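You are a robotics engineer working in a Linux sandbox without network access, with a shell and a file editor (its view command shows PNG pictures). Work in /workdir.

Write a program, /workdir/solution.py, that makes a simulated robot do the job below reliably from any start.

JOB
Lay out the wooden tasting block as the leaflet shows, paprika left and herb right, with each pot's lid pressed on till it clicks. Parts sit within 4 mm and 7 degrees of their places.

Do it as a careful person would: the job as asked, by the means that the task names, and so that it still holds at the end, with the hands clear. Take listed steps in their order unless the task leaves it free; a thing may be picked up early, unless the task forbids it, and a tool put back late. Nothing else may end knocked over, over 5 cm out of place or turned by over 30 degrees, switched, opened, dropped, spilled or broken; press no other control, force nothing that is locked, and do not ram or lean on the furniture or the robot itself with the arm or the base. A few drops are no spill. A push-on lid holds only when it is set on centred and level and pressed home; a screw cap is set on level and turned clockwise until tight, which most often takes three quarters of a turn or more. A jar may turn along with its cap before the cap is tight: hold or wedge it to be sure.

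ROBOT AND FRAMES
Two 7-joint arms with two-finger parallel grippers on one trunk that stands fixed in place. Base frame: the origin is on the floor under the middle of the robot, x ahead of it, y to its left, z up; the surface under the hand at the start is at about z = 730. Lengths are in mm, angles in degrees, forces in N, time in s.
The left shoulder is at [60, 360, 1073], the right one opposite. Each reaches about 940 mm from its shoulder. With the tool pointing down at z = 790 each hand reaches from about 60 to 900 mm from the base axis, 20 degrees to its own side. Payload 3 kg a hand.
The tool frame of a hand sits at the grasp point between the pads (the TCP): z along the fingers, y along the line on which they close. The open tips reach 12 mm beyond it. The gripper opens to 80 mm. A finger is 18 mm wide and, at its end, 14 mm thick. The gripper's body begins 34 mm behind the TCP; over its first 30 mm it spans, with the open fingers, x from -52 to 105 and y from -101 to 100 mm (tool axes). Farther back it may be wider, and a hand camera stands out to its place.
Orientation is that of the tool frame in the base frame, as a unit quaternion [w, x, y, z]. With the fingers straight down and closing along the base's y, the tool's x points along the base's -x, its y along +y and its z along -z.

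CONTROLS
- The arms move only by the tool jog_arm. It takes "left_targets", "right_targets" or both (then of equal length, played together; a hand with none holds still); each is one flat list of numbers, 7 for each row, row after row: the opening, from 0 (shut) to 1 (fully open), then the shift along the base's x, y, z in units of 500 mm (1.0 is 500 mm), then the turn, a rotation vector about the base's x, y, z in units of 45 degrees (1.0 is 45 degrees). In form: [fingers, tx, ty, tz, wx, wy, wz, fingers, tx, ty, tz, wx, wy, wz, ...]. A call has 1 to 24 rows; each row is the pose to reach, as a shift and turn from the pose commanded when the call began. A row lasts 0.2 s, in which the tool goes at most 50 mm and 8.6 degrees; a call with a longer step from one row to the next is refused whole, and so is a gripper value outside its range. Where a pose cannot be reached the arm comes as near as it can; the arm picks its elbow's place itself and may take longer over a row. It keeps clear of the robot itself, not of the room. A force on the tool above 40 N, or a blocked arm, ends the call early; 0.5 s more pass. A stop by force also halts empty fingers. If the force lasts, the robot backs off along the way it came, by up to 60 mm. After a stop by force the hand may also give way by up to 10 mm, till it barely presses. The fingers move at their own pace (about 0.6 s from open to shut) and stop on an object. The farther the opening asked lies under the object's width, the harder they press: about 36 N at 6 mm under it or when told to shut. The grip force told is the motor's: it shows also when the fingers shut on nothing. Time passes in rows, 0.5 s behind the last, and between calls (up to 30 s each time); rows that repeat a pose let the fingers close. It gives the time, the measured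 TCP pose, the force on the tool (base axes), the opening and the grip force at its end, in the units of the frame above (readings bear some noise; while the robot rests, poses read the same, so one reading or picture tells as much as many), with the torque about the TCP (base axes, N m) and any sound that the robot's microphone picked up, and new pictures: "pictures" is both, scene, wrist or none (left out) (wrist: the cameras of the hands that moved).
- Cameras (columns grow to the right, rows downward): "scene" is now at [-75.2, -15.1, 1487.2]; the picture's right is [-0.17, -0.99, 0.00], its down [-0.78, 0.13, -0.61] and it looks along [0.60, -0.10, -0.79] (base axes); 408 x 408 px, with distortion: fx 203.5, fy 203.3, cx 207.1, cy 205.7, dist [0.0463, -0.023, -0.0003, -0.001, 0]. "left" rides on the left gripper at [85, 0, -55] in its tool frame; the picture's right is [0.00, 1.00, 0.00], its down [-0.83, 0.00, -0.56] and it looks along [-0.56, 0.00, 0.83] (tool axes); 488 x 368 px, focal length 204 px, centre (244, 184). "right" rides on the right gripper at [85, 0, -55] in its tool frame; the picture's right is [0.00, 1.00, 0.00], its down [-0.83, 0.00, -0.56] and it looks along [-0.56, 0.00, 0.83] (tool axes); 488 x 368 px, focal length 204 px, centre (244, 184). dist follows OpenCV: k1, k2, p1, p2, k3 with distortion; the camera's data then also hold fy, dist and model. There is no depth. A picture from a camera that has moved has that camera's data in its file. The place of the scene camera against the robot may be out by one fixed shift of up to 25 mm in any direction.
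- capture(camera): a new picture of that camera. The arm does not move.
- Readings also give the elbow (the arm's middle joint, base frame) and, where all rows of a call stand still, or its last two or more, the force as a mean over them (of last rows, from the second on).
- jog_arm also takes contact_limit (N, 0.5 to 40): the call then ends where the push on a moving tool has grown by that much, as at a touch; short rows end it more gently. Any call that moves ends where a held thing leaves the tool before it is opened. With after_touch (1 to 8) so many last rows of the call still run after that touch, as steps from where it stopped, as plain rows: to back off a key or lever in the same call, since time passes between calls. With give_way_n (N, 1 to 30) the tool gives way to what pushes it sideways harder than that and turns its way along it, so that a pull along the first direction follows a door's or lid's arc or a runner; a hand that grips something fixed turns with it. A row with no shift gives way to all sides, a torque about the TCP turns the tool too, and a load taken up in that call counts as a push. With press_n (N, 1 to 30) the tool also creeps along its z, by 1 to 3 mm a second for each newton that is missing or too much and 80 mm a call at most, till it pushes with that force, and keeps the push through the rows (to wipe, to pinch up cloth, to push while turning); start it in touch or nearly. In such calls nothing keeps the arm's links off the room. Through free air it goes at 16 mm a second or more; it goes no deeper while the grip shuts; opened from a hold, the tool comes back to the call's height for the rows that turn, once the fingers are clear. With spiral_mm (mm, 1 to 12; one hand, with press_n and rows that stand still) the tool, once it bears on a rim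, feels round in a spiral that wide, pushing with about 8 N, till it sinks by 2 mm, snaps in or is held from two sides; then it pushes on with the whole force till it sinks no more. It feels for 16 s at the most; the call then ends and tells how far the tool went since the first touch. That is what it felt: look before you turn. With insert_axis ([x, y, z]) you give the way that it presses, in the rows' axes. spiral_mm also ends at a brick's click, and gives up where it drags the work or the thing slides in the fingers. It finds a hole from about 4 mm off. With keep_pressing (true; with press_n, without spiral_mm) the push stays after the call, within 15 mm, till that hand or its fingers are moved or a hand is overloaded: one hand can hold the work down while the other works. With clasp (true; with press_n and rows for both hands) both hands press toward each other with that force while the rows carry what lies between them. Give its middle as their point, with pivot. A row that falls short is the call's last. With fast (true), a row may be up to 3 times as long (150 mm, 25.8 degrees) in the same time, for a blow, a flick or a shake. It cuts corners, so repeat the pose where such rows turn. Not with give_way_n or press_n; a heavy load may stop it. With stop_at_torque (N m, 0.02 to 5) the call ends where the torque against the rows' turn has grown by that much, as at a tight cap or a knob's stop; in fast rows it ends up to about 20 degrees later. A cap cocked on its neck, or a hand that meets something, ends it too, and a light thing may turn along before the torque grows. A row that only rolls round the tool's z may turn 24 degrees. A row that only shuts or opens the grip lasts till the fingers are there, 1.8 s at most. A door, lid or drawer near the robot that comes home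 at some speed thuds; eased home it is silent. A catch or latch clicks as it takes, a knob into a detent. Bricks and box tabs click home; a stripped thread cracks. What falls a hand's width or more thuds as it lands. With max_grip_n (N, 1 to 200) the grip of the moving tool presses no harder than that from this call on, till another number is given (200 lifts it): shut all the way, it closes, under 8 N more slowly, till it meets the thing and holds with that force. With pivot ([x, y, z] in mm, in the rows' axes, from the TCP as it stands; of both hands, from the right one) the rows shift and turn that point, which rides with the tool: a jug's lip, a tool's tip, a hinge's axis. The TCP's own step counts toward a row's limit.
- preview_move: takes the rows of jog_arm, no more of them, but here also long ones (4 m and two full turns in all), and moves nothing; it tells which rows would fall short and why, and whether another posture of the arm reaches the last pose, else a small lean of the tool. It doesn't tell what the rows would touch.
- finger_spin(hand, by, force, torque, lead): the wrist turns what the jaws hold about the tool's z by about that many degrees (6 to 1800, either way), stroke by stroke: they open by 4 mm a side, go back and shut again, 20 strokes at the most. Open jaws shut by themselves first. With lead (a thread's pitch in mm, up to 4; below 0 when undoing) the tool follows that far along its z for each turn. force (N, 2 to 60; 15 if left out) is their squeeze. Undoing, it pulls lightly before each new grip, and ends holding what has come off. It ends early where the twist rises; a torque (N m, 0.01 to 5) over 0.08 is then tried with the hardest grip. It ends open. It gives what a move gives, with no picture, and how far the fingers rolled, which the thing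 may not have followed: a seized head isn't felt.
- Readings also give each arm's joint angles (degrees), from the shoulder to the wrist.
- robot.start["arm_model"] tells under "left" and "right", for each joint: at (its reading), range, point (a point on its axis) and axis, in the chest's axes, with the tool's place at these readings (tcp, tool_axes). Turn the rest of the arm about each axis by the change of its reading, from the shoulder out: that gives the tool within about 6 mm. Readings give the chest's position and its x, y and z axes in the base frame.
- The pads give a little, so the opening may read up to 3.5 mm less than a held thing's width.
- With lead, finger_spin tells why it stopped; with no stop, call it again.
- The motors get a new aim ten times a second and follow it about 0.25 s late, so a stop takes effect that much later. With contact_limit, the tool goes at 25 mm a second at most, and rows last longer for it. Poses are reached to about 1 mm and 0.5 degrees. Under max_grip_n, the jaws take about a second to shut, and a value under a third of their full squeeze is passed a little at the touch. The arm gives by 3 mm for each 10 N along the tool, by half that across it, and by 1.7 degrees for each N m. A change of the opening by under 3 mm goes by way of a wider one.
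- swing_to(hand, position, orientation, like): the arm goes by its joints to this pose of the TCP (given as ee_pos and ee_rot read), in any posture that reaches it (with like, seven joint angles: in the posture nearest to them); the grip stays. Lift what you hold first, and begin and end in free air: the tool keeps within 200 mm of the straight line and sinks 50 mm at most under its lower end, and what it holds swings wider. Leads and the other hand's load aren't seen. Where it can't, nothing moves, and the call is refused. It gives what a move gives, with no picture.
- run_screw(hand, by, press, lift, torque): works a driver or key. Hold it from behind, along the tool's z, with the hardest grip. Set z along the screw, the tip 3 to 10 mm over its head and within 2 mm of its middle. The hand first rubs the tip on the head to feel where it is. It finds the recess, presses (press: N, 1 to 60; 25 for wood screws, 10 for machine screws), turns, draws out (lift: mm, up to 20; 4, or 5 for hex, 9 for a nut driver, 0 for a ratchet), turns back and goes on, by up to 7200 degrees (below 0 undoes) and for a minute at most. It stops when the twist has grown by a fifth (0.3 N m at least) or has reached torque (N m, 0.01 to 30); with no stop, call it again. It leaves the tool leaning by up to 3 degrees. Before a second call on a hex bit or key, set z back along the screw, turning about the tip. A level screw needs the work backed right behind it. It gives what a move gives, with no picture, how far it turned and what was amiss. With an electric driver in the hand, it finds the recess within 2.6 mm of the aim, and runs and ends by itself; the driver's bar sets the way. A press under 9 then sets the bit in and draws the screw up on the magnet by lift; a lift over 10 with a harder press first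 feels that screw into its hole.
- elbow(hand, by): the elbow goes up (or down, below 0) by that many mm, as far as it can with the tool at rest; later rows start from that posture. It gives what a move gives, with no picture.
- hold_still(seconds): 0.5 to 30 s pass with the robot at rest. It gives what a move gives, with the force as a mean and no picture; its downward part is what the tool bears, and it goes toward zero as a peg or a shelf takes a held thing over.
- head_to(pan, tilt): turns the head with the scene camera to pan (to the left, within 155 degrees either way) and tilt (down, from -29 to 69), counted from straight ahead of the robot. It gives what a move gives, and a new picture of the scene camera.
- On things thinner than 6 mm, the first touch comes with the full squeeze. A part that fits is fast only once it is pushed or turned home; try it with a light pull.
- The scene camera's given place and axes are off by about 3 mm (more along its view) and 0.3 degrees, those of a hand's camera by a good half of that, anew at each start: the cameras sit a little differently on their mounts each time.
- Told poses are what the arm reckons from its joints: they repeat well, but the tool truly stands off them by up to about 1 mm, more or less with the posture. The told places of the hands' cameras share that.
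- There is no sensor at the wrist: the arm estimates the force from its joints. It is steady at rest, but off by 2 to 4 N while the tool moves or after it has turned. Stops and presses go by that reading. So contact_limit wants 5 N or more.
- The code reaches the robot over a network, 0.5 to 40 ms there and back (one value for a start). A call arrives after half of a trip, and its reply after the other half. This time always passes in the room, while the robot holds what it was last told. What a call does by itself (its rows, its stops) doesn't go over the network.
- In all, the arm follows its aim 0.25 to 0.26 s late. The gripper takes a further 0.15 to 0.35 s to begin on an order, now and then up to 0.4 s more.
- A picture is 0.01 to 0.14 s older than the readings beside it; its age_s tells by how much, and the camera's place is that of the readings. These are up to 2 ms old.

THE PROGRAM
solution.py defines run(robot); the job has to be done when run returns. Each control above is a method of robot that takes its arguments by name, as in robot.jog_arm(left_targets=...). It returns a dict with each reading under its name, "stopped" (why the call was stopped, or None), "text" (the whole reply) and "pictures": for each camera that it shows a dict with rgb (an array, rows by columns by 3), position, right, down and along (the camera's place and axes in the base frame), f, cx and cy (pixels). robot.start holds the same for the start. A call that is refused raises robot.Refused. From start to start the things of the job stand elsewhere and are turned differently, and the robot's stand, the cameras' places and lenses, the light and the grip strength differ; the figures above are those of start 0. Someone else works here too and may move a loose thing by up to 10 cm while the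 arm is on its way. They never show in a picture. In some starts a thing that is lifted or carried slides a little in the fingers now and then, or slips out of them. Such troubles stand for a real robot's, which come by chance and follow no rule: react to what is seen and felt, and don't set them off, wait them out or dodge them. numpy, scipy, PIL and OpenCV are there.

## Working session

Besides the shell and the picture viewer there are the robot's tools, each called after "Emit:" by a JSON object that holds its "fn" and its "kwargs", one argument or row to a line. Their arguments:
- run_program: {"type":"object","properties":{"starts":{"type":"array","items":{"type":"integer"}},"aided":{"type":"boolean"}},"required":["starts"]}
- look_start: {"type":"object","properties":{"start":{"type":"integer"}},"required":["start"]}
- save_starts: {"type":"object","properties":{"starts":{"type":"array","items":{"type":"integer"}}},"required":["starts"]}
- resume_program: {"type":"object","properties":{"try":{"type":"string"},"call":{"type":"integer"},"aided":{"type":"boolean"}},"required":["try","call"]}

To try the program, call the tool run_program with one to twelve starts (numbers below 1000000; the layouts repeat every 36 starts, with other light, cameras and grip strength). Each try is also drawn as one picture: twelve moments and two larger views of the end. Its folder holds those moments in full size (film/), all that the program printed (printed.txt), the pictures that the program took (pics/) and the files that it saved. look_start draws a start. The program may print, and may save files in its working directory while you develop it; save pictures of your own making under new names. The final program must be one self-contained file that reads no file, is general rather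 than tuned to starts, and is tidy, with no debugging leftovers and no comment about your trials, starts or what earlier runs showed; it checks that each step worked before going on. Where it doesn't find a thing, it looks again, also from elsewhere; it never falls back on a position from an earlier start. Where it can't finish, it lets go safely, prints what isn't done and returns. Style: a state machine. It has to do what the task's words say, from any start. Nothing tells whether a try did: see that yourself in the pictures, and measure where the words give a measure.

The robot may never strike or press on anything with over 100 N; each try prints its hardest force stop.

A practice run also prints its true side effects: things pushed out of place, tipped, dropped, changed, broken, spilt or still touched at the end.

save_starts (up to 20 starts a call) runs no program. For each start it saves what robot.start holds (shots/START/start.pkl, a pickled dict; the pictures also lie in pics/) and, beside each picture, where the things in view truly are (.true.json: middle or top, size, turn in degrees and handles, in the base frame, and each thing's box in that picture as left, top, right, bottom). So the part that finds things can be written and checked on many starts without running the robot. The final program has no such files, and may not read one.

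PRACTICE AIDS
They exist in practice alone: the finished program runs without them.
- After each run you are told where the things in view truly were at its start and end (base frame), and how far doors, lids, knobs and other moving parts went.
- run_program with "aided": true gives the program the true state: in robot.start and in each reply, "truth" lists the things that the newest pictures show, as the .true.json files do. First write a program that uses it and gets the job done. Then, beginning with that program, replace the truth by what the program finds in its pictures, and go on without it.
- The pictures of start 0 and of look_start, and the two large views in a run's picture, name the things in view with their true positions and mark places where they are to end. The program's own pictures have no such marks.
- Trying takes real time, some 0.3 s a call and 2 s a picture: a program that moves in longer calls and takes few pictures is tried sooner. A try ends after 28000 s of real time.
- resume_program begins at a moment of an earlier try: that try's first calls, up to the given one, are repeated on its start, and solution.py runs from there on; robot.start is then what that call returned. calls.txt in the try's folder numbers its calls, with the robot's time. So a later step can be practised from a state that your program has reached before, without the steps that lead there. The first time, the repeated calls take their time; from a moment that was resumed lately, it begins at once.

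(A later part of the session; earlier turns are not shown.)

```bash
cd /workdir; ls -la . src tmp runs; wc -l src/*.py; cat src/a_geometry.py
```

```text
.:
total 40
drwxr-xr-x  8 agent agent 4096 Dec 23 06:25 .
drwxr-xr-x 22 root  root  4096 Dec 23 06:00 ..
drwxr-xr-x  2 agent agent 4096 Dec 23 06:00 pics
drwxr-xr-x  7 agent agent 4096 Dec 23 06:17 runs
drwxr-xr-x 38 agent agent 4096 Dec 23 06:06 shots
-rw-r--r--  1 agent agent 7165 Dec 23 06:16 solution.py
drwxr-xr-x  2 agent agent 4096 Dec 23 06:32 src
drwxr-xr-x  3 agent agent 4096 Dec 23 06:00 start0
drwxr-xr-x  2 agent agent 4096 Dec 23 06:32 tmp

runs:
total 28
drwxr-xr-x 7 agent agent 4096 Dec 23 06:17 .
drwxr-xr-x 8 agent agent 4096 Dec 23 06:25 ..
drwxr-xr-x 3 agent agent 4096 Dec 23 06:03 002_start1
drwxr-xr-x 4 agent agent 4096 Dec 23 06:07 004_start0
drwxr-xr-x 4 agent agent 4096 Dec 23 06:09 005_start4
drwxr-xr-x 4 agent agent 4096 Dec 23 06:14 006_start20
drwxr-xr-x 4 agent agent 4096 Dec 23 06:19 007_start2

src:
total 36
drwxr-xr-x 2 agent agent  4096 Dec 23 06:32 .
drwxr-xr-x 8 agent agent  4096 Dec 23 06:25 ..
-rw-r--r-- 1 agent agent 11422 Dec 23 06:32 a_geometry.py
-rw-r--r-- 1 agent agent  6924 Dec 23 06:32 b_motion.py
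-rw-r--r-- 1 agent agent  4281 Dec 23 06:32 c_plan.py

tmp:
total 14884
drwxr-xr-x 2 agent agent    4096 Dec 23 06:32 .
drwxr-xr-x 8 agent agent    4096 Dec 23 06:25 ..
-rw-r--r-- 1 agent agent    4369 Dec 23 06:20 cal0.py
-rw-r--r-- 1 agent agent     660 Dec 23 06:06 e1.py
-rw-r--r-- 1 agent agent    1300 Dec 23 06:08 e2.py
-rw-r--r-- 1 agent agent    2386 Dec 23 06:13 e3.py
-rw-r--r-- 1 agent agent    3792 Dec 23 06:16 e4.py
-rw-r--r-- 1 agent agent    1206 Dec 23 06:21 f0.py
-rw-r--r-- 1 agent agent    1187 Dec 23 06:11 geo.py
-rw-r--r-- 1 agent agent    3373 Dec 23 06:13 lib.py
-rw-r--r-- 1 agent agent     592 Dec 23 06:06 m.py
-rwxr-xr-x 1 agent agent      62 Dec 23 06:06 mk.sh
-rw-r--r-- 1 agent agent    3553 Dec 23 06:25 p0.py
-rw-r--r-- 1 agent agent    2457 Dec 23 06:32 p1.py
-rw-r--r-- 1 agent agent 1107496 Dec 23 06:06 s0_left.png
-rw-r--r-- 1 agent agent 1485935 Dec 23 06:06 s0_right.png
-rw-r--r-- 1 agent agent 2799535 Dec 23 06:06 scenes0.png
-rw-r--r-- 1 agent agent 2747093 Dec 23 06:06 scenes1.png
-rw-r--r-- 1 agent agent 2807741 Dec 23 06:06 scenes2.png
-rw-r--r-- 1 agent agent     351 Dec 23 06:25 truth.py
-rw-r--r-- 1 agent agent 2735671 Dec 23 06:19 v.png
-rw-r--r-- 1 agent agent     764 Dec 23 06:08 v.py
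-rw-r--r-- 1 agent agent 1478101 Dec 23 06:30 w.png
  255 src/a_geometry.py
  155 src/b_motion.py
   99 src/c_plan.py
  509 total
"""Lay out the cracker tasting block as its leaflet shows.

Lengths are in mm and angles in degrees. A pose is a 4 x 4 matrix. A part's frame has its origin in the
middle of its foot; the frame of the block or of a holder has it in the middle of the top face, with x to
the right and y to the back as the leaflet draws them.
"""
from dataclasses import dataclass, field

import cv2
import numpy as np
from scipy.ndimage import gaussian_filter1d
from scipy.spatial.transform import Rotation

HANDS = ("left", "right")
FLAVOURS = ("paprika", "herb")

# ---------------------------------------------------------------------------------------------- the set

TABLE_Z, BOARD_Z = 730.0, 740.0
BOARD_SIZE = (720.0, 320.0)
BLOCK_SIZE = (260.0, 150.0, 24.0)
HOLDER_SIZE = (170.0, 75.0, 20.0)
SIZES = {"cracker": (3.2, 54.0, 67.0), "sign": (42.0, 4.0, 64.0), "spoon": (21.0, 8.0, 82.0),
         "pot": (44.0, 44.0, 38.0), "lid": (51.0, 51.0, 12.0)}
ROUND = ("pot", "lid")

# Openings in the block's herb half (the paprika half mirrors it) and in a holder: x, y, width, length.
BLOCK_OPENINGS = {"cracker": [(22, 35, 4.6, 56.6), (48, 35, 4.6, 56.6), (74, 35, 4.6, 56.6)],
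                  "sign": [(108, 35, 15.2, 5.2)], "pot": [(45, -38, 45.7, 45.7)], "spoon": [(104, -38, 9.2, 9.2)]}
HOLDER_OPENINGS = {"cracker": [(-67, 0, 4.6, 56.6), (-39, 0, 4.6, 56.6), (-11, 0, 4.6, 56.6)],
                   "sign": [(34, 18, 15.2, 5.2)], "spoon": [(67, -18, 9.2, 9.2)]}
BLOCK_DEPTH = {"cracker": 18.0, "sign": 18.0, "spoon": 18.0, "pot": 14.0}
HOLDER_DEPTH = 16.0
LID_OVERLAP = 9.0

# The leaflet's steps after the first, which is the block itself.
STEPS = [("cracker", "paprika"), ("cracker", "herb"), ("sign", "paprika"), ("sign", "herb"), ("pot", "paprika"),
         ("pot", "herb"), ("lid", "paprika"), ("lid", "herb"), ("spoon", "paprika"), ("spoon", "herb")]


# ---------------------------------------------------------------------------------------------- poses

def turn(axis, angle):
    pose = np.eye(4)
    pose[:3, :3] = Rotation.from_euler(axis, angle, degrees=True).as_matrix()
    return pose


def shift(x=0.0, y=0.0, z=0.0):
    pose = np.eye(4)
    pose[:3, 3] = x, y, z
    return pose


def planar(x, y, z, yaw):
    return shift(x, y, z) @ turn("z", yaw)


def inverse(pose):
    return np.linalg.inv(pose)


def apply(pose, points):
    return np.asarray(points, float) @ pose[:3, :3].T + pose[:3, 3]


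def unit(vectors):
    return vectors / np.maximum(np.linalg.norm(vectors, axis=-1, keepdims=True), 1e-9)


def wrap(angle):
    return (angle + 180.0) % 360.0 - 180.0


def yaw_of(pose):
    return np.degrees(np.arctan2(pose[1, 0], pose[0, 0]))


def rotation_between(start, end):
    return Rotation.from_matrix(end[:3, :3] @ start[:3, :3].T).as_rotvec(degrees=True)


def distance(a, b):
    return float(np.linalg.norm(a[:3, 3] - b[:3, 3]))


def tool_pose(position, yaw=0.0, tilt=0.0):
    """Fingers down, with the camera behind them when facing along yaw; tilt swings the tips ahead."""
    return planar(*position, yaw) @ turn("y", 180.0 - tilt)


def tool_angles(pose):
    yaw = np.degrees(np.arctan2(-pose[0, 1], pose[1, 1]))
    fingers = turn("z", -yaw)[:3, :3] @ pose[:3, 2]
    return yaw, np.degrees(np.arctan2(fingers[0], -fingers[2]))


def box_points(low, high, spacing=5.0):
    """Points on the faces of a box."""
    axes = [np.linspace(a, b, int(np.ceil((b - a) / spacing)) + 1) for a, b in zip(low, high)]
    grid = np.stack(np.meshgrid(*axes, indexing="ij"), -1).reshape(-1, 3)
    return grid[(np.isclose(grid, low) | np.isclose(grid, high)).any(1)]


def cylinder_points(radius, low, high, spacing=4.0):
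    angles = np.linspace(0, 2 * np.pi, max(8, int(2 * np.pi * radius / spacing)), endpoint=False)
    ring = np.c_[np.cos(angles), np.sin(angles), np.zeros_like(angles)] * radius
    return np.vstack([ring + [0, 0, z] for z in np.linspace(low, high, int((high - low) / spacing) + 2)])


PART_POINTS = {
    "cracker": box_points((-1.6, -27, 0), (1.6, 27, 67), 4.0),
    "sign": np.vstack([box_points((-7, -2, 0), (7, 2, 40), 4.0), box_points((-21, -2, 40), (21, 2, 64), 4.0)]),
    "spoon": np.vstack([cylinder_points(4, 0, 54), box_points((-10.5, -4, 60), (10.5, 3, 76), 4.0),
                        box_points((-4, -4, 76), (4, 0, 82), 4.0)]),
    "pot": cylinder_points(22, 0, 38),
    "lid": cylinder_points(25.5, 0, 12),
}


def slab_points(size):
    return box_points((-size[0] / 2, -size[1] / 2, -size[2]), (size[0] / 2, size[1] / 2, 0), 7.0)


def leaflet_points():
    """The leaflet's leaning face, in the frame of the board that it stands behind."""
    across, up = np.meshgrid(np.linspace(-215, 215, 44), np.linspace(0, 1, 31))
    return np.c_[across.ravel(), 174 + 135 * up.ravel(), -10 + 268 * up.ravel()]


# ---------------------------------------------------------------------------------------------- the arms

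def gripper_boxes(opening):
    """The hand as boxes in the tool frame: low corners, high corners, and how many of them are fingers."""
    half = opening / 2
    fingers = [((-9.5, half, -8), (9.5, half + 14.5, 12)), ((-10, half + 6, -12), (10, half + 17.5, -8)),
               ((-11, half + 8, -17), (11, half + 21, -12)), ((-13, half + 9, -34), (13, half + 27, -17))]
    fingers += [((a[0], -b[1], a[2]), (b[0], -a[1], b[2])) for a, b in fingers]
    body = [((-19, -102, -52), (19, 102, -34)), ((-31, -105, -125), (31, 105, -50)),
            ((72, -19, -86), (108, 19, -46)), ((25, -9, -102), (80, 9, -64)), ((-54, -19, -88), (-28, 19, -42)),
            ((-75, -75, -270), (75, 75, -115))]
    low, high = np.array(fingers + body, float).transpose(1, 0, 2)
    return low, high, len(fingers)


def box_gaps(points, low, high):
    """The distance from each box to the nearest point."""
    if not len(points):
        return np.full(len(low), np.inf)
    outside = np.maximum(low[:, None] - points, points - high[:, None])
    return (np.linalg.norm(np.maximum(outside, 0), axis=2) + np.minimum(outside.max(2), 0)).min(1)


def gripper_gaps(pose, opening, points, floor):
    """The room that the fingers and the body of a hand leave to the points, and the body to the floor."""
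    low, high, count = gripper_boxes(opening)
    local = apply(inverse(pose), points)
    gaps = box_gaps(local[(np.abs(local[:, :2]) < 140).all(1) & (local[:, 2] < 45)], low, high)
    up = pose[2, :3]
    lowest = pose[2, 3] + np.minimum(low * up, high * up).sum(1)
    return gaps[:count].min(), min(gaps[count:].min(), lowest[count:].min() - floor)


class Kinematics:
    """One arm's joints. Postures keep the elbow swung inward, away from the walls and shelves."""

    SWIVEL = 22.0

    def __init__(self, model, chest):
        self.rest = np.array(model["at"], float)
        self.limits = np.array(model["range"], float)
        self.points = apply(chest, model["point"])
        self.axes = unit(np.array(model["axis"], float) @ chest[:3, :3].T)
        self.tool = shift(*apply(chest, model["tcp"]))
        self.tool[:3, :3] = chest[:3, :3] @ Rotation.from_matrix(np.array(model["tool_axes"]).T).as_matrix()
        self.shoulder = self.points[0]
        self.inward = -np.sign(self.shoulder[1])
        self.solved = {}
        wrist = self.points[4] - self.tool[:3, 3]
        self.wrist_back = -wrist @ self.tool[:3, 2]
        self.wrist_aside = np.sqrt(wrist @ wrist - self.wrist_back ** 2)
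        self.span = np.linalg.norm(self.points[3] - self.shoulder) + np.linalg.norm(self.points[4] - self.points[3])

    def spare_reach(self, pose):
        """How far the arm is from being fully stretched at this pose."""
        direction = pose[:3, 2]
        home = self.shoulder - pose[:3, 3] + self.wrist_back * direction
        return self.span - np.linalg.norm(home - self.wrist_aside * unit(home - (home @ direction) * direction))

    def forward(self, joints):
        """The tool's pose, and each joint's point and axis."""
        turns = Rotation.from_rotvec(self.axes * (joints - self.rest)[:, None], degrees=True).as_matrix()
        chain, link = np.eye(4), np.eye(4)
        points, axes = np.empty((7, 3)), np.empty((7, 3))
        for i, (point, rotation) in enumerate(zip(self.points, turns)):
            points[i], axes[i] = chain[:3, :3] @ point + chain[:3, 3], chain[:3, :3] @ self.axes[i]
            link[:3, :3], link[:3, 3] = rotation, point - rotation @ point
            chain = chain @ link
        return chain @ self.tool, points, axes

    def elbow_axes(self, wrist):
        along = unit(wrist - self.shoulder)
        side = unit(np.cross([0, 0, 1.0], along))
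        return side * self.inward, np.cross(along, side)

    def swivel(self, joints):
        _, points, _ = self.forward(joints)
        side, up = self.elbow_axes(points[4])
        return np.degrees(np.arctan2((points[3] - self.shoulder) @ side, (points[3] - self.shoulder) @ up))

    def solve(self, pose):
        """Joint angles for a pose, or None where it is out of reach."""
        key = tuple(np.round(np.r_[pose[:3, 3], 100 * pose[:3, 2]]))
        if key not in self.solved:
            self.solved[key] = self.aim(pose[:3, 3], pose[:3, 2])
        if self.solved[key] is None:
            return None
        joints = self.solved[key].copy()
        reached, _, axes = self.forward(joints)
        middle = self.limits[6].mean()
        joints[6] = middle + wrap(joints[6] + rotation_between(reached, pose) @ axes[6] - middle)
        return joints

    def aim(self, position, direction):
        """The first six joints bring the fingers to a position and direction; the last only rolls them."""
        ahead = position - self.shoulder
        bearing = np.degrees(np.arctan2(ahead[1] * self.inward, ahead[0]))
        joints = np.array([bearing + 35, 40, -40, 100, 25, 55, 0], float)
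        swivel = np.radians(self.SWIVEL)
        for _ in range(40):
            pose, points, axes = self.forward(joints)
            side, up = self.elbow_axes(points[4])
            normal = side * np.cos(swivel) - up * np.sin(swivel)
            error = np.r_[(position - pose[:3, 3]) / 300, direction - pose[:3, 2],
                          (self.shoulder - points[3]) @ normal / 300]
            if np.abs(error).max() < 5e-4:
                return joints if joints[3] > 30 else None
            share = (points[3] - self.shoulder) @ (points[4] - self.shoulder) / np.sum((points[4] - self.shoulder) ** 2)
            moves = np.cross(axes, points[3] - points) * (np.arange(7) < 3)[:, None]
            moves -= share * np.cross(axes, points[4] - points) * (np.arange(7) < 4)[:, None]
            jacobian = np.c_[np.cross(axes, pose[:3, 3] - points) / 300, np.cross(axes, pose[:3, 2]),
                             moves @ normal / 300][:6].T
            step = np.degrees(np.linalg.solve(jacobian.T @ jacobian + 1e-5 * np.eye(6), jacobian.T @ error))
            joints[:6] += step * min(1.0, 20.0 / np.abs(step).max())
        return None

    def strain(self, pose):
        """What a pose costs: nothing when it is easy, more near a limit, infinity when out of reach."""
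        joints = self.solve(pose) if self.spare_reach(pose) > 3 else None
        if joints is None:
            return np.inf
        slack = np.minimum(joints - self.limits[:, 0], self.limits[:, 1] - joints).min()
        if slack < 10 or joints[3] < 39:
            return np.inf
        return max(0.0, 25 - slack) * 0.6 + max(0.0, 58 - joints[3]) * 0.8
```

```bash
cd /workdir; cat src/b_motion.py; cat src/c_plan.py
```

```text
from a_geometry import *


class Setback(Exception):
    """A step did not work out as planned."""


class Body:
    """The robot and its newest readings."""

    def __init__(self, robot):
        self.robot = robot
        self.reading = robot.start
        chest = shift(*robot.start["chest position"])
        chest[:3, :3] = Rotation.from_matrix(np.array(robot.start["chest axes"]).T).as_matrix()
        self.arms = {name: Arm(self, name, Kinematics(robot.start["arm_model"][name], chest)) for name in HANDS}

    def call(self, control, **arguments):
        try:
            reply = getattr(self.robot, control)(**arguments)
        except self.robot.Refused as refusal:
            raise Setback(f"{control} was refused: {refusal}") from refusal
        self.reading = {**self.reading, **reply}
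        return reply


class Arm:
    TRAVEL_Z = 900.0

    def __init__(self, body, name, kinematics):
        self.body, self.name, self.kinematics = body, name, kinematics
        self.asked_opening = 80.0
        shoulder = kinematics.shoulder
        self.parking = tool_pose((shoulder[0] + 400, shoulder[1] + (20 if name == "left" else 0) * 6, 960))

    @property
    def pose(self):
        w, x, y, z = self.body.reading[self.name + "_ee_rot"]
        pose = shift(*self.body.reading[self.name + "_ee_pos"])
        pose[:3, :3] = Rotation.from_quat([x, y, z, w]).as_matrix()
        return pose

    @property
    def joints(self):
        return np.array(self.body.reading[self.name + "_joint angles"], float)

    @property
    def opening(self):
        return self.body.reading[self.name + "_opening"]

    def jog(self, poses, **options):
        """Pass through the poses, one a row, in one call."""
        start, rows = self.pose, []
        for pose in poses:
            rows += [self.asked_opening / 80, *(pose[:3, 3] - start[:3, 3]) / 500, *rotation_between(start, pose) / 45]
        return self.body.call("jog_arm", **{self.name + "_targets": [float(v) for v in rows]}, **options)

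    def line(self, goal, step=25.0, **options):
        """Go straight to a nearby pose; the reply tells whether the move was stopped."""
        start = self.pose
        spin = rotation_between(start, goal)
        count = min(23, int(max(distance(start, goal) / step, np.linalg.norm(spin) / 6)) + 1)
        poses = []
        for share in np.linspace(0, 1, count + 1)[1:]:
            pose = shift(*(start[:3, 3] + share * (goal[:3, 3] - start[:3, 3])))
            pose[:3, :3] = Rotation.from_rotvec(share * spin, degrees=True).as_matrix() @ start[:3, :3]
            poses.append(pose)
        return self.jog(poses + poses[-1:], **options)

    def go(self, goal, step=25.0, **options):
        """Go straight to a nearby pose through free air."""
        reply = self.line(goal, step, **options)
        if reply["stopped"]:
            raise Setback(f"the {self.name} hand was stopped: {reply['stopped']}")
        if distance(self.pose, goal) > 5:
            raise Setback(f"the {self.name} hand fell short")

    def settle(self, goal, within=0.2):
        """Work off what is left between the tool and a pose that it is nearly at."""
        for _ in range(4):
            if distance(self.pose, goal) < within and np.linalg.norm(rotation_between(self.pose, goal)) < within:
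                return
            self.go(goal, 3.0)

    def rise(self, height, step=20.0):
        pose = self.pose
        if pose[2, 3] < height - 3:
            self.go(shift(z=height - pose[2, 3]) @ pose, step)

    def set_opening(self, opening, **options):
        self.asked_opening = opening
        return self.jog([self.pose], **options)

    def swing(self, joints, pose=None):
        pose = self.kinematics.forward(joints)[0] if pose is None else pose
        x, y, z, w = Rotation.from_matrix(pose[:3, :3]).as_quat()
        reply = self.body.call("swing_to", hand=self.name, position=pose[:3, 3].tolist(),
                               orientation=[float(v) for v in (w, x, y, z)], like=[float(v) for v in joints])
        if reply["stopped"]:
            raise Setback(f"the {self.name} arm was stopped: {reply['stopped']}")

    def unfold(self):
        """From any posture to one with the elbow ahead and inward, which all later moves keep."""
        self.swing(np.array([15.0, 12, 0, 104, 0, 64, 15]))
        self.swing(self.kinematics.solve(self.pose), self.pose)

    def tuck_elbow(self, allowed):
        if abs(self.kinematics.swivel(self.joints) - self.kinematics.SWIVEL) > allowed:
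            joints = self.kinematics.solve(self.pose)
            if joints is not None and abs(joints[6] - self.joints[6]) < 90:
                self.swing(joints, self.pose)

    def route(self, goal):
        """Poses that lead to the goal, turning the way that the wrist allows; a held thing stays upright."""
        kinematics, start = self.kinematics, self.pose
        joints = kinematics.solve(goal)
        if joints is None:
            raise Setback(f"the {self.name} hand cannot reach that far")
        (yaw, tilt), (end_yaw, end_tilt) = tool_angles(start), tool_angles(goal)
        change = wrap(end_yaw - yaw)
        roll = (joints[6] - self.joints[6]) * np.sign(kinematics.forward(joints)[2][6, 2])
        first = np.r_[start[:3, 3], yaw, tilt]
        last = np.r_[goal[:3, 3], yaw + change + 360 * round((roll - change) / 360), end_tilt]

        def drawn_in(key):
            out = key[:2] - kinematics.shoulder[:2]
            return np.r_[kinematics.shoulder[:2] + out * min(1.0, 600 / np.linalg.norm(out)), key[2:]]

        for keys in ([first, last], [first, drawn_in(first), drawn_in(last), last]):
            poses = []
            for a, b in zip(keys, keys[1:]):
                count = int(max(np.linalg.norm(b[:3] - a[:3]) / 30, (abs(b[3] - a[3]) + abs(b[4] - a[4])) / 7)) + 1
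                poses += [tool_pose(key[:3], *key[3:]) for key in np.linspace(a, b, count + 1)[1:]]
            spare = min(15.0, kinematics.spare_reach(start), kinematics.spare_reach(goal))
            if min(kinematics.spare_reach(pose) for pose in poses) > spare - 1:
                break
        return poses

    def travel(self, goal):
        """Up to a height that clears everything, then across to the goal, which lies at least that high."""
        self.rise(self.TRAVEL_Z)
        for _ in range(8):
            poses = self.route(goal)
            if len(poses) <= 3 and distance(self.pose, goal) < 2 and np.abs(rotation_between(self.pose, goal)).max() < 2:
                break
            leg = poses[:14]
            reply = self.jog(leg + leg[-1:])
            if reply["stopped"]:
                raise Setback(f"the {self.name} hand was stopped: {reply['stopped']}")
            self.tuck_elbow(12.0)
        else:
            raise Setback(f"the {self.name} hand did not arrive")

    def above(self, pose):
        return shift(z=max(0.0, self.TRAVEL_Z - pose[2, 3])) @ pose
from a_geometry import *

# Per kind: the height of the grasp point over the foot, and the openings to take hold and to let go.
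GRASP_HEIGHT = {"cracker": 59.0, "sign": 56.0, "spoon": 60.0, "pot": 33.0, "lid": 13.5}
OPEN_TO_TAKE = {"cracker": 13.0, "sign": 16.0, "spoon": 22.0, "pot": 58.0, "lid": 64.0}
OPEN_TO_LEAVE = {"cracker": 10.0, "sign": 12.0, "spoon": 17.0, "pot": 52.0, "lid": 58.0}


@dataclass(eq=False)
class Part:
    kind: str
    flavour: str | None
    pose: np.ndarray

    @property
    def points(self):
        return apply(self.pose, PART_POINTS[self.kind])


@dataclass
class Transfer:
    """One hand takes a part from the pose start to the pose goal, with the tool at grasp in the part's frame."""
    cost: float
    arm: object = None
    grasp: np.ndarray = None
    start: np.ndarray = None
    goal: np.ndarray = None


def grasps(kind):
    """Ways to hold an upright part, the plainest first, each with what its oddness costs."""
    found = []
    if kind in ROUND:
        for tilt in (0, 8, -8, 16, -16, 24, -24, 32, -32, 40, -40, 46, -46):
            lean = np.radians(abs(tilt))
            tips = 12 * np.cos(lean) + 9.5 * np.sin(lean) - 12 if kind == "lid" else 0.0
            for extra, up, back in [(0, 0, 0), (8, 4, 0)] + [(10, 0, 6)] * (abs(tilt) > 30):
                pose = tool_pose((-back * np.sign(tilt), 0, GRASP_HEIGHT[kind] + tips + up), 0, tilt)
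                found.append((abs(tilt) + extra, pose))
    else:
        asides = {"cracker": (0, 12, -12), "sign": (0, 9, -9), "spoon": (0,)}[kind]
        for yaw in (90, 270) if kind == "cracker" else (0, 180):
            for tilt in (0, 8, -8, 16, -16, 23, -23, 30, -30, 36, -36):
                for up in (0, 4, 8):
                    for aside in asides:
                        pose = turn("z", yaw) @ tool_pose((aside, 0, GRASP_HEIGHT[kind] + up), 0, tilt)
                        found.append((abs(tilt) + 1.5 * up + abs(aside), pose))
    return sorted(found, key=lambda item: item[0])


GRASPS = {kind: grasps(kind) for kind in SIZES}


def pose_cost(arm, pose, opening, obstacles):
    """What it costs to bring the tool down to a pose; infinity where it would not get there untouched."""
    if arm.kinematics.spare_reach(pose) < 3:
        return np.inf
    fingers, body = gripper_gaps(pose, opening, obstacles, BOARD_Z)
    if fingers < 2 or body < 4:
        return np.inf
    return max(0.0, 4 - fingers) * 2 + max(0.0, 14 - body) * 1.5 + arm.kinematics.strain(pose)


def best_spin(arm, grasp, pose, spins, opening, obstacles):
    """The cheapest of the poses that differ from pose by a spin that makes no difference to the part."""
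    ahead = np.degrees(np.arctan2(*(pose[:2, 3] - arm.kinematics.shoulder[:2])[::-1]))
    best = np.inf, None
    options = [(extra + 0.02 * abs(wrap(tool_angles(pose @ turn("z", spin) @ grasp)[0] - ahead)), spin)
               for extra, spin in spins]
    for extra, spin in sorted(options):
        if extra < best[0]:
            spun = pose @ turn("z", spin)
            cost = extra + pose_cost(arm, spun @ grasp, opening, obstacles)
            if cost < best[0]:
                best = cost, spun
    return best


def near(points, pose):
    return points[np.linalg.norm(points[:, :2] - pose[:2, 3], axis=1) < 200]


def plan_transfer(arms, kind, start, goal, obstacles, limit=np.inf):
    """The cheapest way to take a part from start to goal in one go."""
    any_spin = [(0.0, spin) for spin in range(0, 360, 15)]
    start_spins = any_spin if kind in ROUND else [(0.0, 0)]
    goal_spins = any_spin if kind in ROUND else [(0.0, 0)] + [(40.0, 180)] * (kind == "cracker")
    at_start, at_goal = near(obstacles, start), near(obstacles, goal)
    best = Transfer(limit)
    for oddness, grasp in GRASPS[kind]:
        for arm in arms:
            if oddness >= best.cost:
                return best
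            taking, taken = best_spin(arm, grasp, start, start_spins, OPEN_TO_TAKE[kind], at_start)
            if oddness + taking < best.cost:
                leaving, left = best_spin(arm, grasp, goal, goal_spins, OPEN_TO_LEAVE[kind], at_goal)
                if oddness + taking + leaving < best.cost:
                    best = Transfer(oddness + taking + leaving, arm, grasp, taken, left)
    return best
```

```bash
cd /workdir; cat tmp/lib.py tmp/mk.sh tmp/v.py tmp/geo.py tmp/truth.py tmp/p1.py; cat tmp/cal0.py
```

```text
import numpy as np, cv2, pickle
from scipy.spatial.transform import Rotation as Rot
def quat2R(q): return Rot.from_quat([q[1],q[2],q[3],q[0]]).as_matrix()
def R2quat(R):
    q=Rot.from_matrix(R).as_quat(); return [float(q[3]),float(q[0]),float(q[1]),float(q[2])]
DOWN=np.diag([-1.,1,-1])
def Rz(a): return Rot.from_euler('z',a,degrees=True).as_matrix()
def Ry(a): return Rot.from_euler('y',a,degrees=True).as_matrix()
def Rx(a): return Rot.from_euler('x',a,degrees=True).as_matrix()
class Bot:
    def __init__(s,robot):
        s.r=robot; s.last=robot.start; s.op={h:min(1,robot.start[h+'_opening']/80) for h in('left','right')}; s.log=[]
    def pos(s,h): return np.array(s.last[h+'_ee_pos'],float)
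    def rot(s,h): return quat2R(s.last[h+'_ee_rot'])
    def upd(s,r,tag=''):
        s.last=r; return r
    def move(s,h,p=None,R=None,op=None,step=45,astep=8,hold=0,**kw):
        p=s.pos(h) if p is None else np.array(p,float); R=s.rot(h) if R is None else R
        if op is not None: s.op[h]=op/80
        d=p-s.pos(h); w=Rot.from_matrix(R@s.rot(h).T).as_rotvec(degrees=True)
        n=max(1,int(np.ceil(max(np.linalg.norm(d)/step,np.linalg.norm(w)/astep))))
        if n+hold>24:
            f=20/n
            s.move(h,s.pos(h)+d*f*0.999,Rot.from_rotvec(w*f*0.999,degrees=True).as_matrix()@s.rot(h),step=step,astep=astep)
            return s.move(h,p,R,step=step,astep=astep,hold=hold,**kw)
        rows=[]
        for i in list(range(1,n+1))+[n]*hold:
            rows+=[s.op[h]]+list(d*i/n/500)+list(w*i/n/45)
        r=s.upd(s.r.jog_arm(**{h+'_targets':[float(x) for x in rows]},**kw))
        if r['stopped']: print('STOP',r['stopped'])
        return r
    def snap(s,h,tag):
        r=s.r.capture(camera=h); P=dict(r['pictures'][h]); P['tag']=tag
        P['ee']=(s.pos(h) if h!='scene' else None); P['R']=(s.rot(h) if h!='scene' else None); P['truth']=r.get('truth')
        s.log.append(P); return P
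    def save(s,name='log.pkl'): pickle.dump(s.log,open(name,'wb'))
class Arm:
    def __init__(s,m,chest):
        s.q0=np.radians(m['at']); s.lim=np.radians(m['range']); s.pt=np.array(m['point'])+chest; s.ax=np.array(m['axis'],float)
        s.ax/=np.linalg.norm(s.ax,axis=1)[:,None]
        s.tcp=np.array(m['tcp'])+chest; s.R0=Rot.from_matrix(np.array(m['tool_axes']).T).as_matrix()
    def fk(s,q):
        Rs=Rot.from_rotvec(s.ax*(q-s.q0)[:,None]).as_matrix()
        R=np.eye(3); t=np.zeros(3); P=[];A=[]
        for i in range(7):
            P.append(R@s.pt[i]+t); A.append(R@s.ax[i])
            t=t+R@(s.pt[i]-Rs[i]@s.pt[i]); R=R@Rs[i]
        return R@s.tcp+t,R@s.R0,np.array(P),np.array(A)
    def swivel(s,P):
        u=P[4]-P[0]; u/=np.linalg.norm(u); side=np.cross([0,0,1.],u); side/=np.linalg.norm(side); up=np.cross(u,side)
        e=P[3]-P[0]; return np.arctan2(e@side,e@up)
    def ik(s,p,R,q,sw=0.):
        q=np.array(q,float)
        for it in range(60):
            t,Rt,P,A=s.fk(q)
            J=np.vstack([np.cross(A,t-P).T/300,A.T,np.zeros((1,7))])
            s0=s.swivel(P)
            for j in range(4):
                dq=q.copy(); dq[j]+=1e-4; J[6,j]=(s.swivel(s.fk(dq)[2])-s0)/1e-4
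            e=np.r_[(p-t)/300,Rot.from_matrix(R@Rt.T).as_rotvec(),np.radians(sw)-s0]
            if np.abs(e).max()<1e-4: return q
            d=np.linalg.solve(J.T@J+1e-4*np.eye(7),J.T@e); q=q+d*min(1,0.4/np.abs(d).max())
        return None
#!/bin/bash
cat /workdir/tmp/lib.py $1 > /workdir/solution.py
import pickle,sys,numpy as np,cv2
from PIL import Image
run=sys.argv[1]; idx=[int(i) for i in sys.argv[2].split(',')]; sc=float(sys.argv[3]) if len(sys.argv)>3 else 1.5
nc=int(sys.argv[4]) if len(sys.argv)>4 else 2
L=pickle.load(open(run+'/log.pkl','rb'))
ims=[]
for i in idx:
    im=L[i]['rgb']
    if im.shape[1]==488: im=im[::-1,::-1]
    im=cv2.resize(im,(int(488*sc),int(368*sc)) if im.shape[1]==488 else (int(368*sc),int(368*sc)),interpolation=cv2.INTER_CUBIC)
    im=np.pad(im,((0,0),(0,int(488*sc)-im.shape[1]),(0,0)))
    cv2.putText(im,f"{i} {L[i]['tag']}",(5,15),0,0.5,(255,255,0),1)
    ims.append(im)
while len(ims)%nc: ims.append(ims[0]*0)
Image.fromarray(np.vstack([np.hstack(ims[i:i+nc]) for i in range(0,len(ims),nc)])).save('/workdir/tmp/v.png')
import pickle,numpy as np,cv2
from PIL import Image
def proj(P,X):
    d=np.asarray(X,float)-P['position']
    z=d@P['along']; x=d@P['right']/z; y=d@P['down']/z
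    if 'dist' in P:
        k1,k2,p1,p2,k3=P['dist']; r2=x*x+y*y; k=1+k1*r2+k2*r2*r2+k3*r2**3
        x,y=x*k+2*p1*x*y+p2*(r2+2*x*x), y*k+p1*(r2+2*y*y)+2*p2*x*y
    return np.stack([P['f']*x+P['cx'],P.get('fy',P['f'])*y+P['cy']],-1)
def rect(P,o,ax,ay,xr,yr,s=4,off=-0.5):
    xs=np.arange(xr[0],xr[1],1/s); ys=np.arange(yr[1],yr[0],-1/s)
    X=np.array(o,float)+xs[None,:,None]*np.array(ax,float)+ys[:,None,None]*np.array(ay,float)
    uv=(proj(P,X)+off).astype(np.float32)
    return cv2.remap(P['rgb'],uv[...,0],uv[...,1],cv2.INTER_CUBIC)
def grid(im,xr,yr,s,st=10):
    im=im.copy(); o=im.copy()
    for x in range(int(np.ceil(xr[0]/st))*st,int(xr[1]),st):
        u=int((x-xr[0])*s); cv2.line(o,(u,0),(u,im.shape[0]),(0,255,255),1); cv2.putText(im,str(x),(u+1,10),0,0.33,(255,255,0),1)
    for y in range(int(np.ceil(yr[0]/st))*st,int(yr[1]),st):
        v=int((yr[1]-y)*s); cv2.line(o,(0,v),(im.shape[1],v),(0,255,255),1); cv2.putText(im,str(y),(0,v-1),0,0.33,(255,255,0),1)
    return cv2.addWeighted(im,0.75,o,0.25,0)
import json,pickle,numpy as np
def things(s):
    T={}; seen=set()
    for c in ['scene','left','right']:
        for t in json.load(open(f'/workdir/shots/{s}/pics/000_{c}.true.json'))['things']:
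            k=(t['name'],tuple(t['centre']))
            if k in seen: continue
            seen.add(k); T.setdefault(t['name'],[]).append(t)
    return T
import sys,time; sys.path[:0]=['/workdir/src','/workdir/tmp']
from b_motion import *
from c_plan import *
from truth import *
class R: pass
t0=time.time()
for s in (range(36) if len(sys.argv)<2 else map(int,sys.argv[1:])):
    T=things(s); r=R(); r.start=pickle.load(open(f'/workdir/shots/{s}/start.pkl','rb')); body=Body(r); arms=list(body.arms.values())
    B=T['tasting block'][0]; B=planar(*B['centre'][:2],764,B['yaw'])
    H=[planar(*T[n][0]['centre'][:2],760,T[n][0]['yaw'])@shift(-34,-18) for n in('herb sign','paprika sign')]
    board=planar(*(H[0][:2,3]+H[1][:2,3])/2,740,yaw_of(H[0]))@shift(0,75)
    parts=[]
    for Hh,fl,sg in zip(H,(['herb','paprika','herb'],['paprika','herb','paprika']),('herb','paprika')):
        for o,f in zip(HOLDER_OPENINGS['cracker'],fl): parts.append(Part('cracker',f,Hh@shift(o[0],o[1],-16)))
        parts.append(Part('sign',sg,Hh@shift(34,18,-16))); parts.append(Part('spoon',None,Hh@shift(67,-18,-16)))
    for k,f,n in [('pot','paprika','paprika dip pot'),('pot','herb','herb dip pot'),('lid','paprika','orange pot lid'),('lid','herb','green pot lid')]:
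        parts.append(Part(k,f,planar(*T[n][0]['centre'][:2],740,0)))
    fixed=np.vstack([apply(B,slab_points(BLOCK_SIZE)),apply(board,leaflet_points())]+[apply(h,slab_points(HOLDER_SIZE)) for h in H])
    out=[]; done=set()
    for kind,fl in STEPS:
        sgn=-1 if fl=='paprika' else 1
        goals=[B@shift(sgn*o[0],o[1],-BLOCK_DEPTH[kind] if kind!='lid' else -14+38-9) for o in BLOCK_OPENINGS['pot' if kind=='lid' else kind]]
        for goal in goals:
            best=Transfer(np.inf); bp=None
            cands=[p for p in parts if p.kind==kind and p.flavour in(fl,None) and p not in done]
            for p in cands:
                pts=np.vstack([fixed]+[q.points for q in parts if q is not p and not(kind=='lid' and q.kind=='pot' and q.flavour==fl)])
                t=plan_transfer(arms,kind,p.pose,goal,pts,best.cost)
                if t.arm: best=t;bp=p
            if bp is None:
                bp=cands[0]
                t=plan_transfer(arms,kind,bp.pose,planar(550,0,740,0),np.vstack([fixed]+[q.points for q in parts if q is not bp]))
                out.append(f'{kind[:2]}{fl[0]}:NONE[{t.cost:.0f}]')
            elif best.cost>15: out.append(f'{kind[:2]}{fl[0]}:{best.arm.name[0].upper()}{tool_angles(best.grasp)[1]:.0f}({best.cost:.0f})')
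            bp.pose=goal; done.add(bp)
    print(s,*out,flush=True)
print(time.time()-t0)
import sys; sys.path.insert(0,'/workdir/tmp')
from geo import *
from lib import *
from scipy.optimize import least_squares
from scipy.ndimage import gaussian_filter1d
NOM_R=np.array([[0,1,0],[-np.cos(np.radians(34.3)),0,-np.sin(np.radians(34.3))],[-np.sin(np.radians(34.3)),0,np.cos(np.radians(34.3))]]).T
def rectpts(cx,cy,w,h,st=3):
    X=[];D=[]
    for sx in(-1,1):
        n=max(1,int((h-2.5)/st)); 
        for y in (np.linspace(-h/2+1.5,h/2-1.5,n) if n>1 else [0]): X.append([cx+sx*w/2,cy+y,0]); D.append([sx,0,0])
        n=max(1,int((w-2.5)/st))
        for x in (np.linspace(-w/2+1.5,w/2-1.5,n) if n>1 else [0]): X.append([cx+x,cy+sx*h/2,0]); D.append([0,sx,0])
    return np.array(X,float),np.array(D,float)
def circ(cx,cy,r,n):
    a=np.arange(n)*2*np.pi/n; D=np.c_[np.cos(a),np.sin(a),0*a]; return D*r+[cx,cy,0],D
feats=[('slot%d'%x,*rectpts(x,35,4.6,56.4)) for x in(-74,-48,-22,22,48,74)]+[('sign%d'%x,*rectpts(x,35,15.2,5.2,2)) for x in(-108,108)]+[('pot%d'%x,*circ(x,-38,22.8,40)) for x in(-45,45)]+[('sp%d'%x,*circ(x,-38,4.6,12)) for x in(-104,104)]+[('out',*rectpts(0,0,260,150,6))]
X=np.vstack([f[1] for f in feats]); D=np.vstack([f[2] for f in feats]); ID=np.concatenate([[i]*len(f[1]) for i,f in enumerate(feats)])
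T=np.cross([0,0,1],D)
def cam(P,he):
    R0=np.c_[P['right'],P['down'],P['along']]; R0=Rot.from_matrix(R0).as_matrix()
    R=R0@Rot.from_rotvec(he[3:],degrees=True).as_matrix()
    return dict(position=P['position']+R0@he[:3],right=R[:,0],down=R[:,1],along=R[:,2],f=P['f'],cx=P['cx'],cy=P['cy'])
def W(b,X): return X@Rz(b[3]).T+b[:3]
def measure(P,C,b,rad):
    uv=proj(C,W(b,X))-0.5; t=proj(C,W(b,X+T*.1))-0.5-uv; t/=np.linalg.norm(t,axis=1)[:,None]; n=np.c_[t[:,1],-t[:,0]]
    n*=np.sign(((proj(C,W(b,X+D*.1))-0.5-uv)*n).sum(1))[:,None]
    s=np.arange(-rad-2,rad+2.01,0.25); im=P['rgb'].astype(np.float32)
    pr=0
    for k in(-1,0,1):
        g=(uv[:,None]+s[None,:,None]*n[:,None]+k*t[:,None]).astype(np.float32); pr=pr+cv2.remap(im,g[...,0],g[...,1],cv2.INTER_CUBIC)/3
    g=gaussian_filter1d(pr,2.5,axis=1,order=1)*4
    sc=np.where((ID==len(feats)-1)[:,None],np.linalg.norm(g,axis=2),g.sum(2)/1.7)
    sc[:,:7]=0; sc[:,-7:]=0
    i=np.clip(sc.argmax(1),1,len(s)-2); a=np.arange(len(i)); y0,y1,y2=sc[a,i-1],sc[a,i],sc[a,i+1]
    off=s[i]+0.25*np.clip(0.5*(y0-y2)/(y0-2*y1+y2-1e-9),-1,1)
    ok=(y1>6)&(y0>0)&(y2>0)&(uv[:,0]>4)&(uv[:,0]<483)&(uv[:,1]>4)&(uv[:,1]<240)
    return uv+n*off[:,None]+0.5,n,ok
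def calib(V,b0,sig=0.3,verbose=True):
    x=np.r_[np.zeros(6),b0,np.zeros(3*len(V))]
    for rad in(4,2.5,1.5,1.5):
        M=[measure(P,cam(P,x[:6]),x[6:10]+np.r_[x[10+3*i:13+3*i],0],rad) for i,P in enumerate(V)]
        def res(x,raw=False):
            r=[((proj(cam(P,x[:6]),W(x[6:10]+np.r_[x[10+3*i:13+3*i],0],X))-m)*n).sum(1) for i,(P,(m,n,ok)) in enumerate(zip(V,M))]
            if raw: return r
            r=np.concatenate([a[m[2]] for a,m in zip(r,M)]); r=np.sign(r)*np.sqrt(np.log1p((r/0.4)**2))*0.4/0.4
            return np.r_[r,x[:3]/1.5,x[3:6]/0.2,x[10:]/sig,(x[8]-764)/0.7]
        x=least_squares(res,x).x
    return x,res(x,True),M
if __name__=='__main__':
  for run,idx,b0 in [('007_start2',[0,1,2,3,4],[705,-110,764,-90]),('007_start2',[0,1,2,3],[705,-110,764,-90]),('007_start2',[11,20,29,13,31],[705,-110,764,-90]),('005_start4',[5,6,7,8,9],[655,-210,764,-90])]:
    L=pickle.load(open(f'/workdir/runs/{run}/log.pkl','rb')); V=[L[i] for i in idx]
    x,r,M=calib(V,np.array(b0,float))
    np.set_printoptions(precision=2,suppress=True)
    print(run,'he',x[:6],'blk',x[6:10]); print(x[10:].reshape(-1,3))
    P=V[0]; C=cam(P,x[:6]); print(' given in tool',P['R'].T@(P['position']-P['ee']),'est',P['R'].T@(C['position']-P['ee']))
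    for Q in(P,C): print(' rot vs nom',Rot.from_matrix(NOM_R.T@P['R'].T@np.c_[Q['right'],Q['down'],Q['along']]).as_rotvec(degrees=True))
    print(' mad',[round(float(np.median(np.abs(a[m[2]]))),2) for a,m in zip(r,M)])
    for j,f in enumerate(feats):
        A=[];y=[]
        for i,(P,a,m) in enumerate(zip(V,r,M)):
            k=m[2]&(ID==j)&(np.abs(a)<1.2); C=cam(P,x[:6]); b=x[6:10]
            sc=((proj(C,W(b,X+D*.1))-proj(C,W(b,X)))*m[1]).sum(1)*10
            A.append(np.c_[D[k,:2],D[k,:2]**2]); y.append(-a[k]/sc[k])
        A=np.vstack(A);y=np.concatenate(y)
        if len(y)>5 and len(idx)==5: print('  ',f[0],len(y),np.linalg.lstsq(A,y,rcond=None)[0])
```

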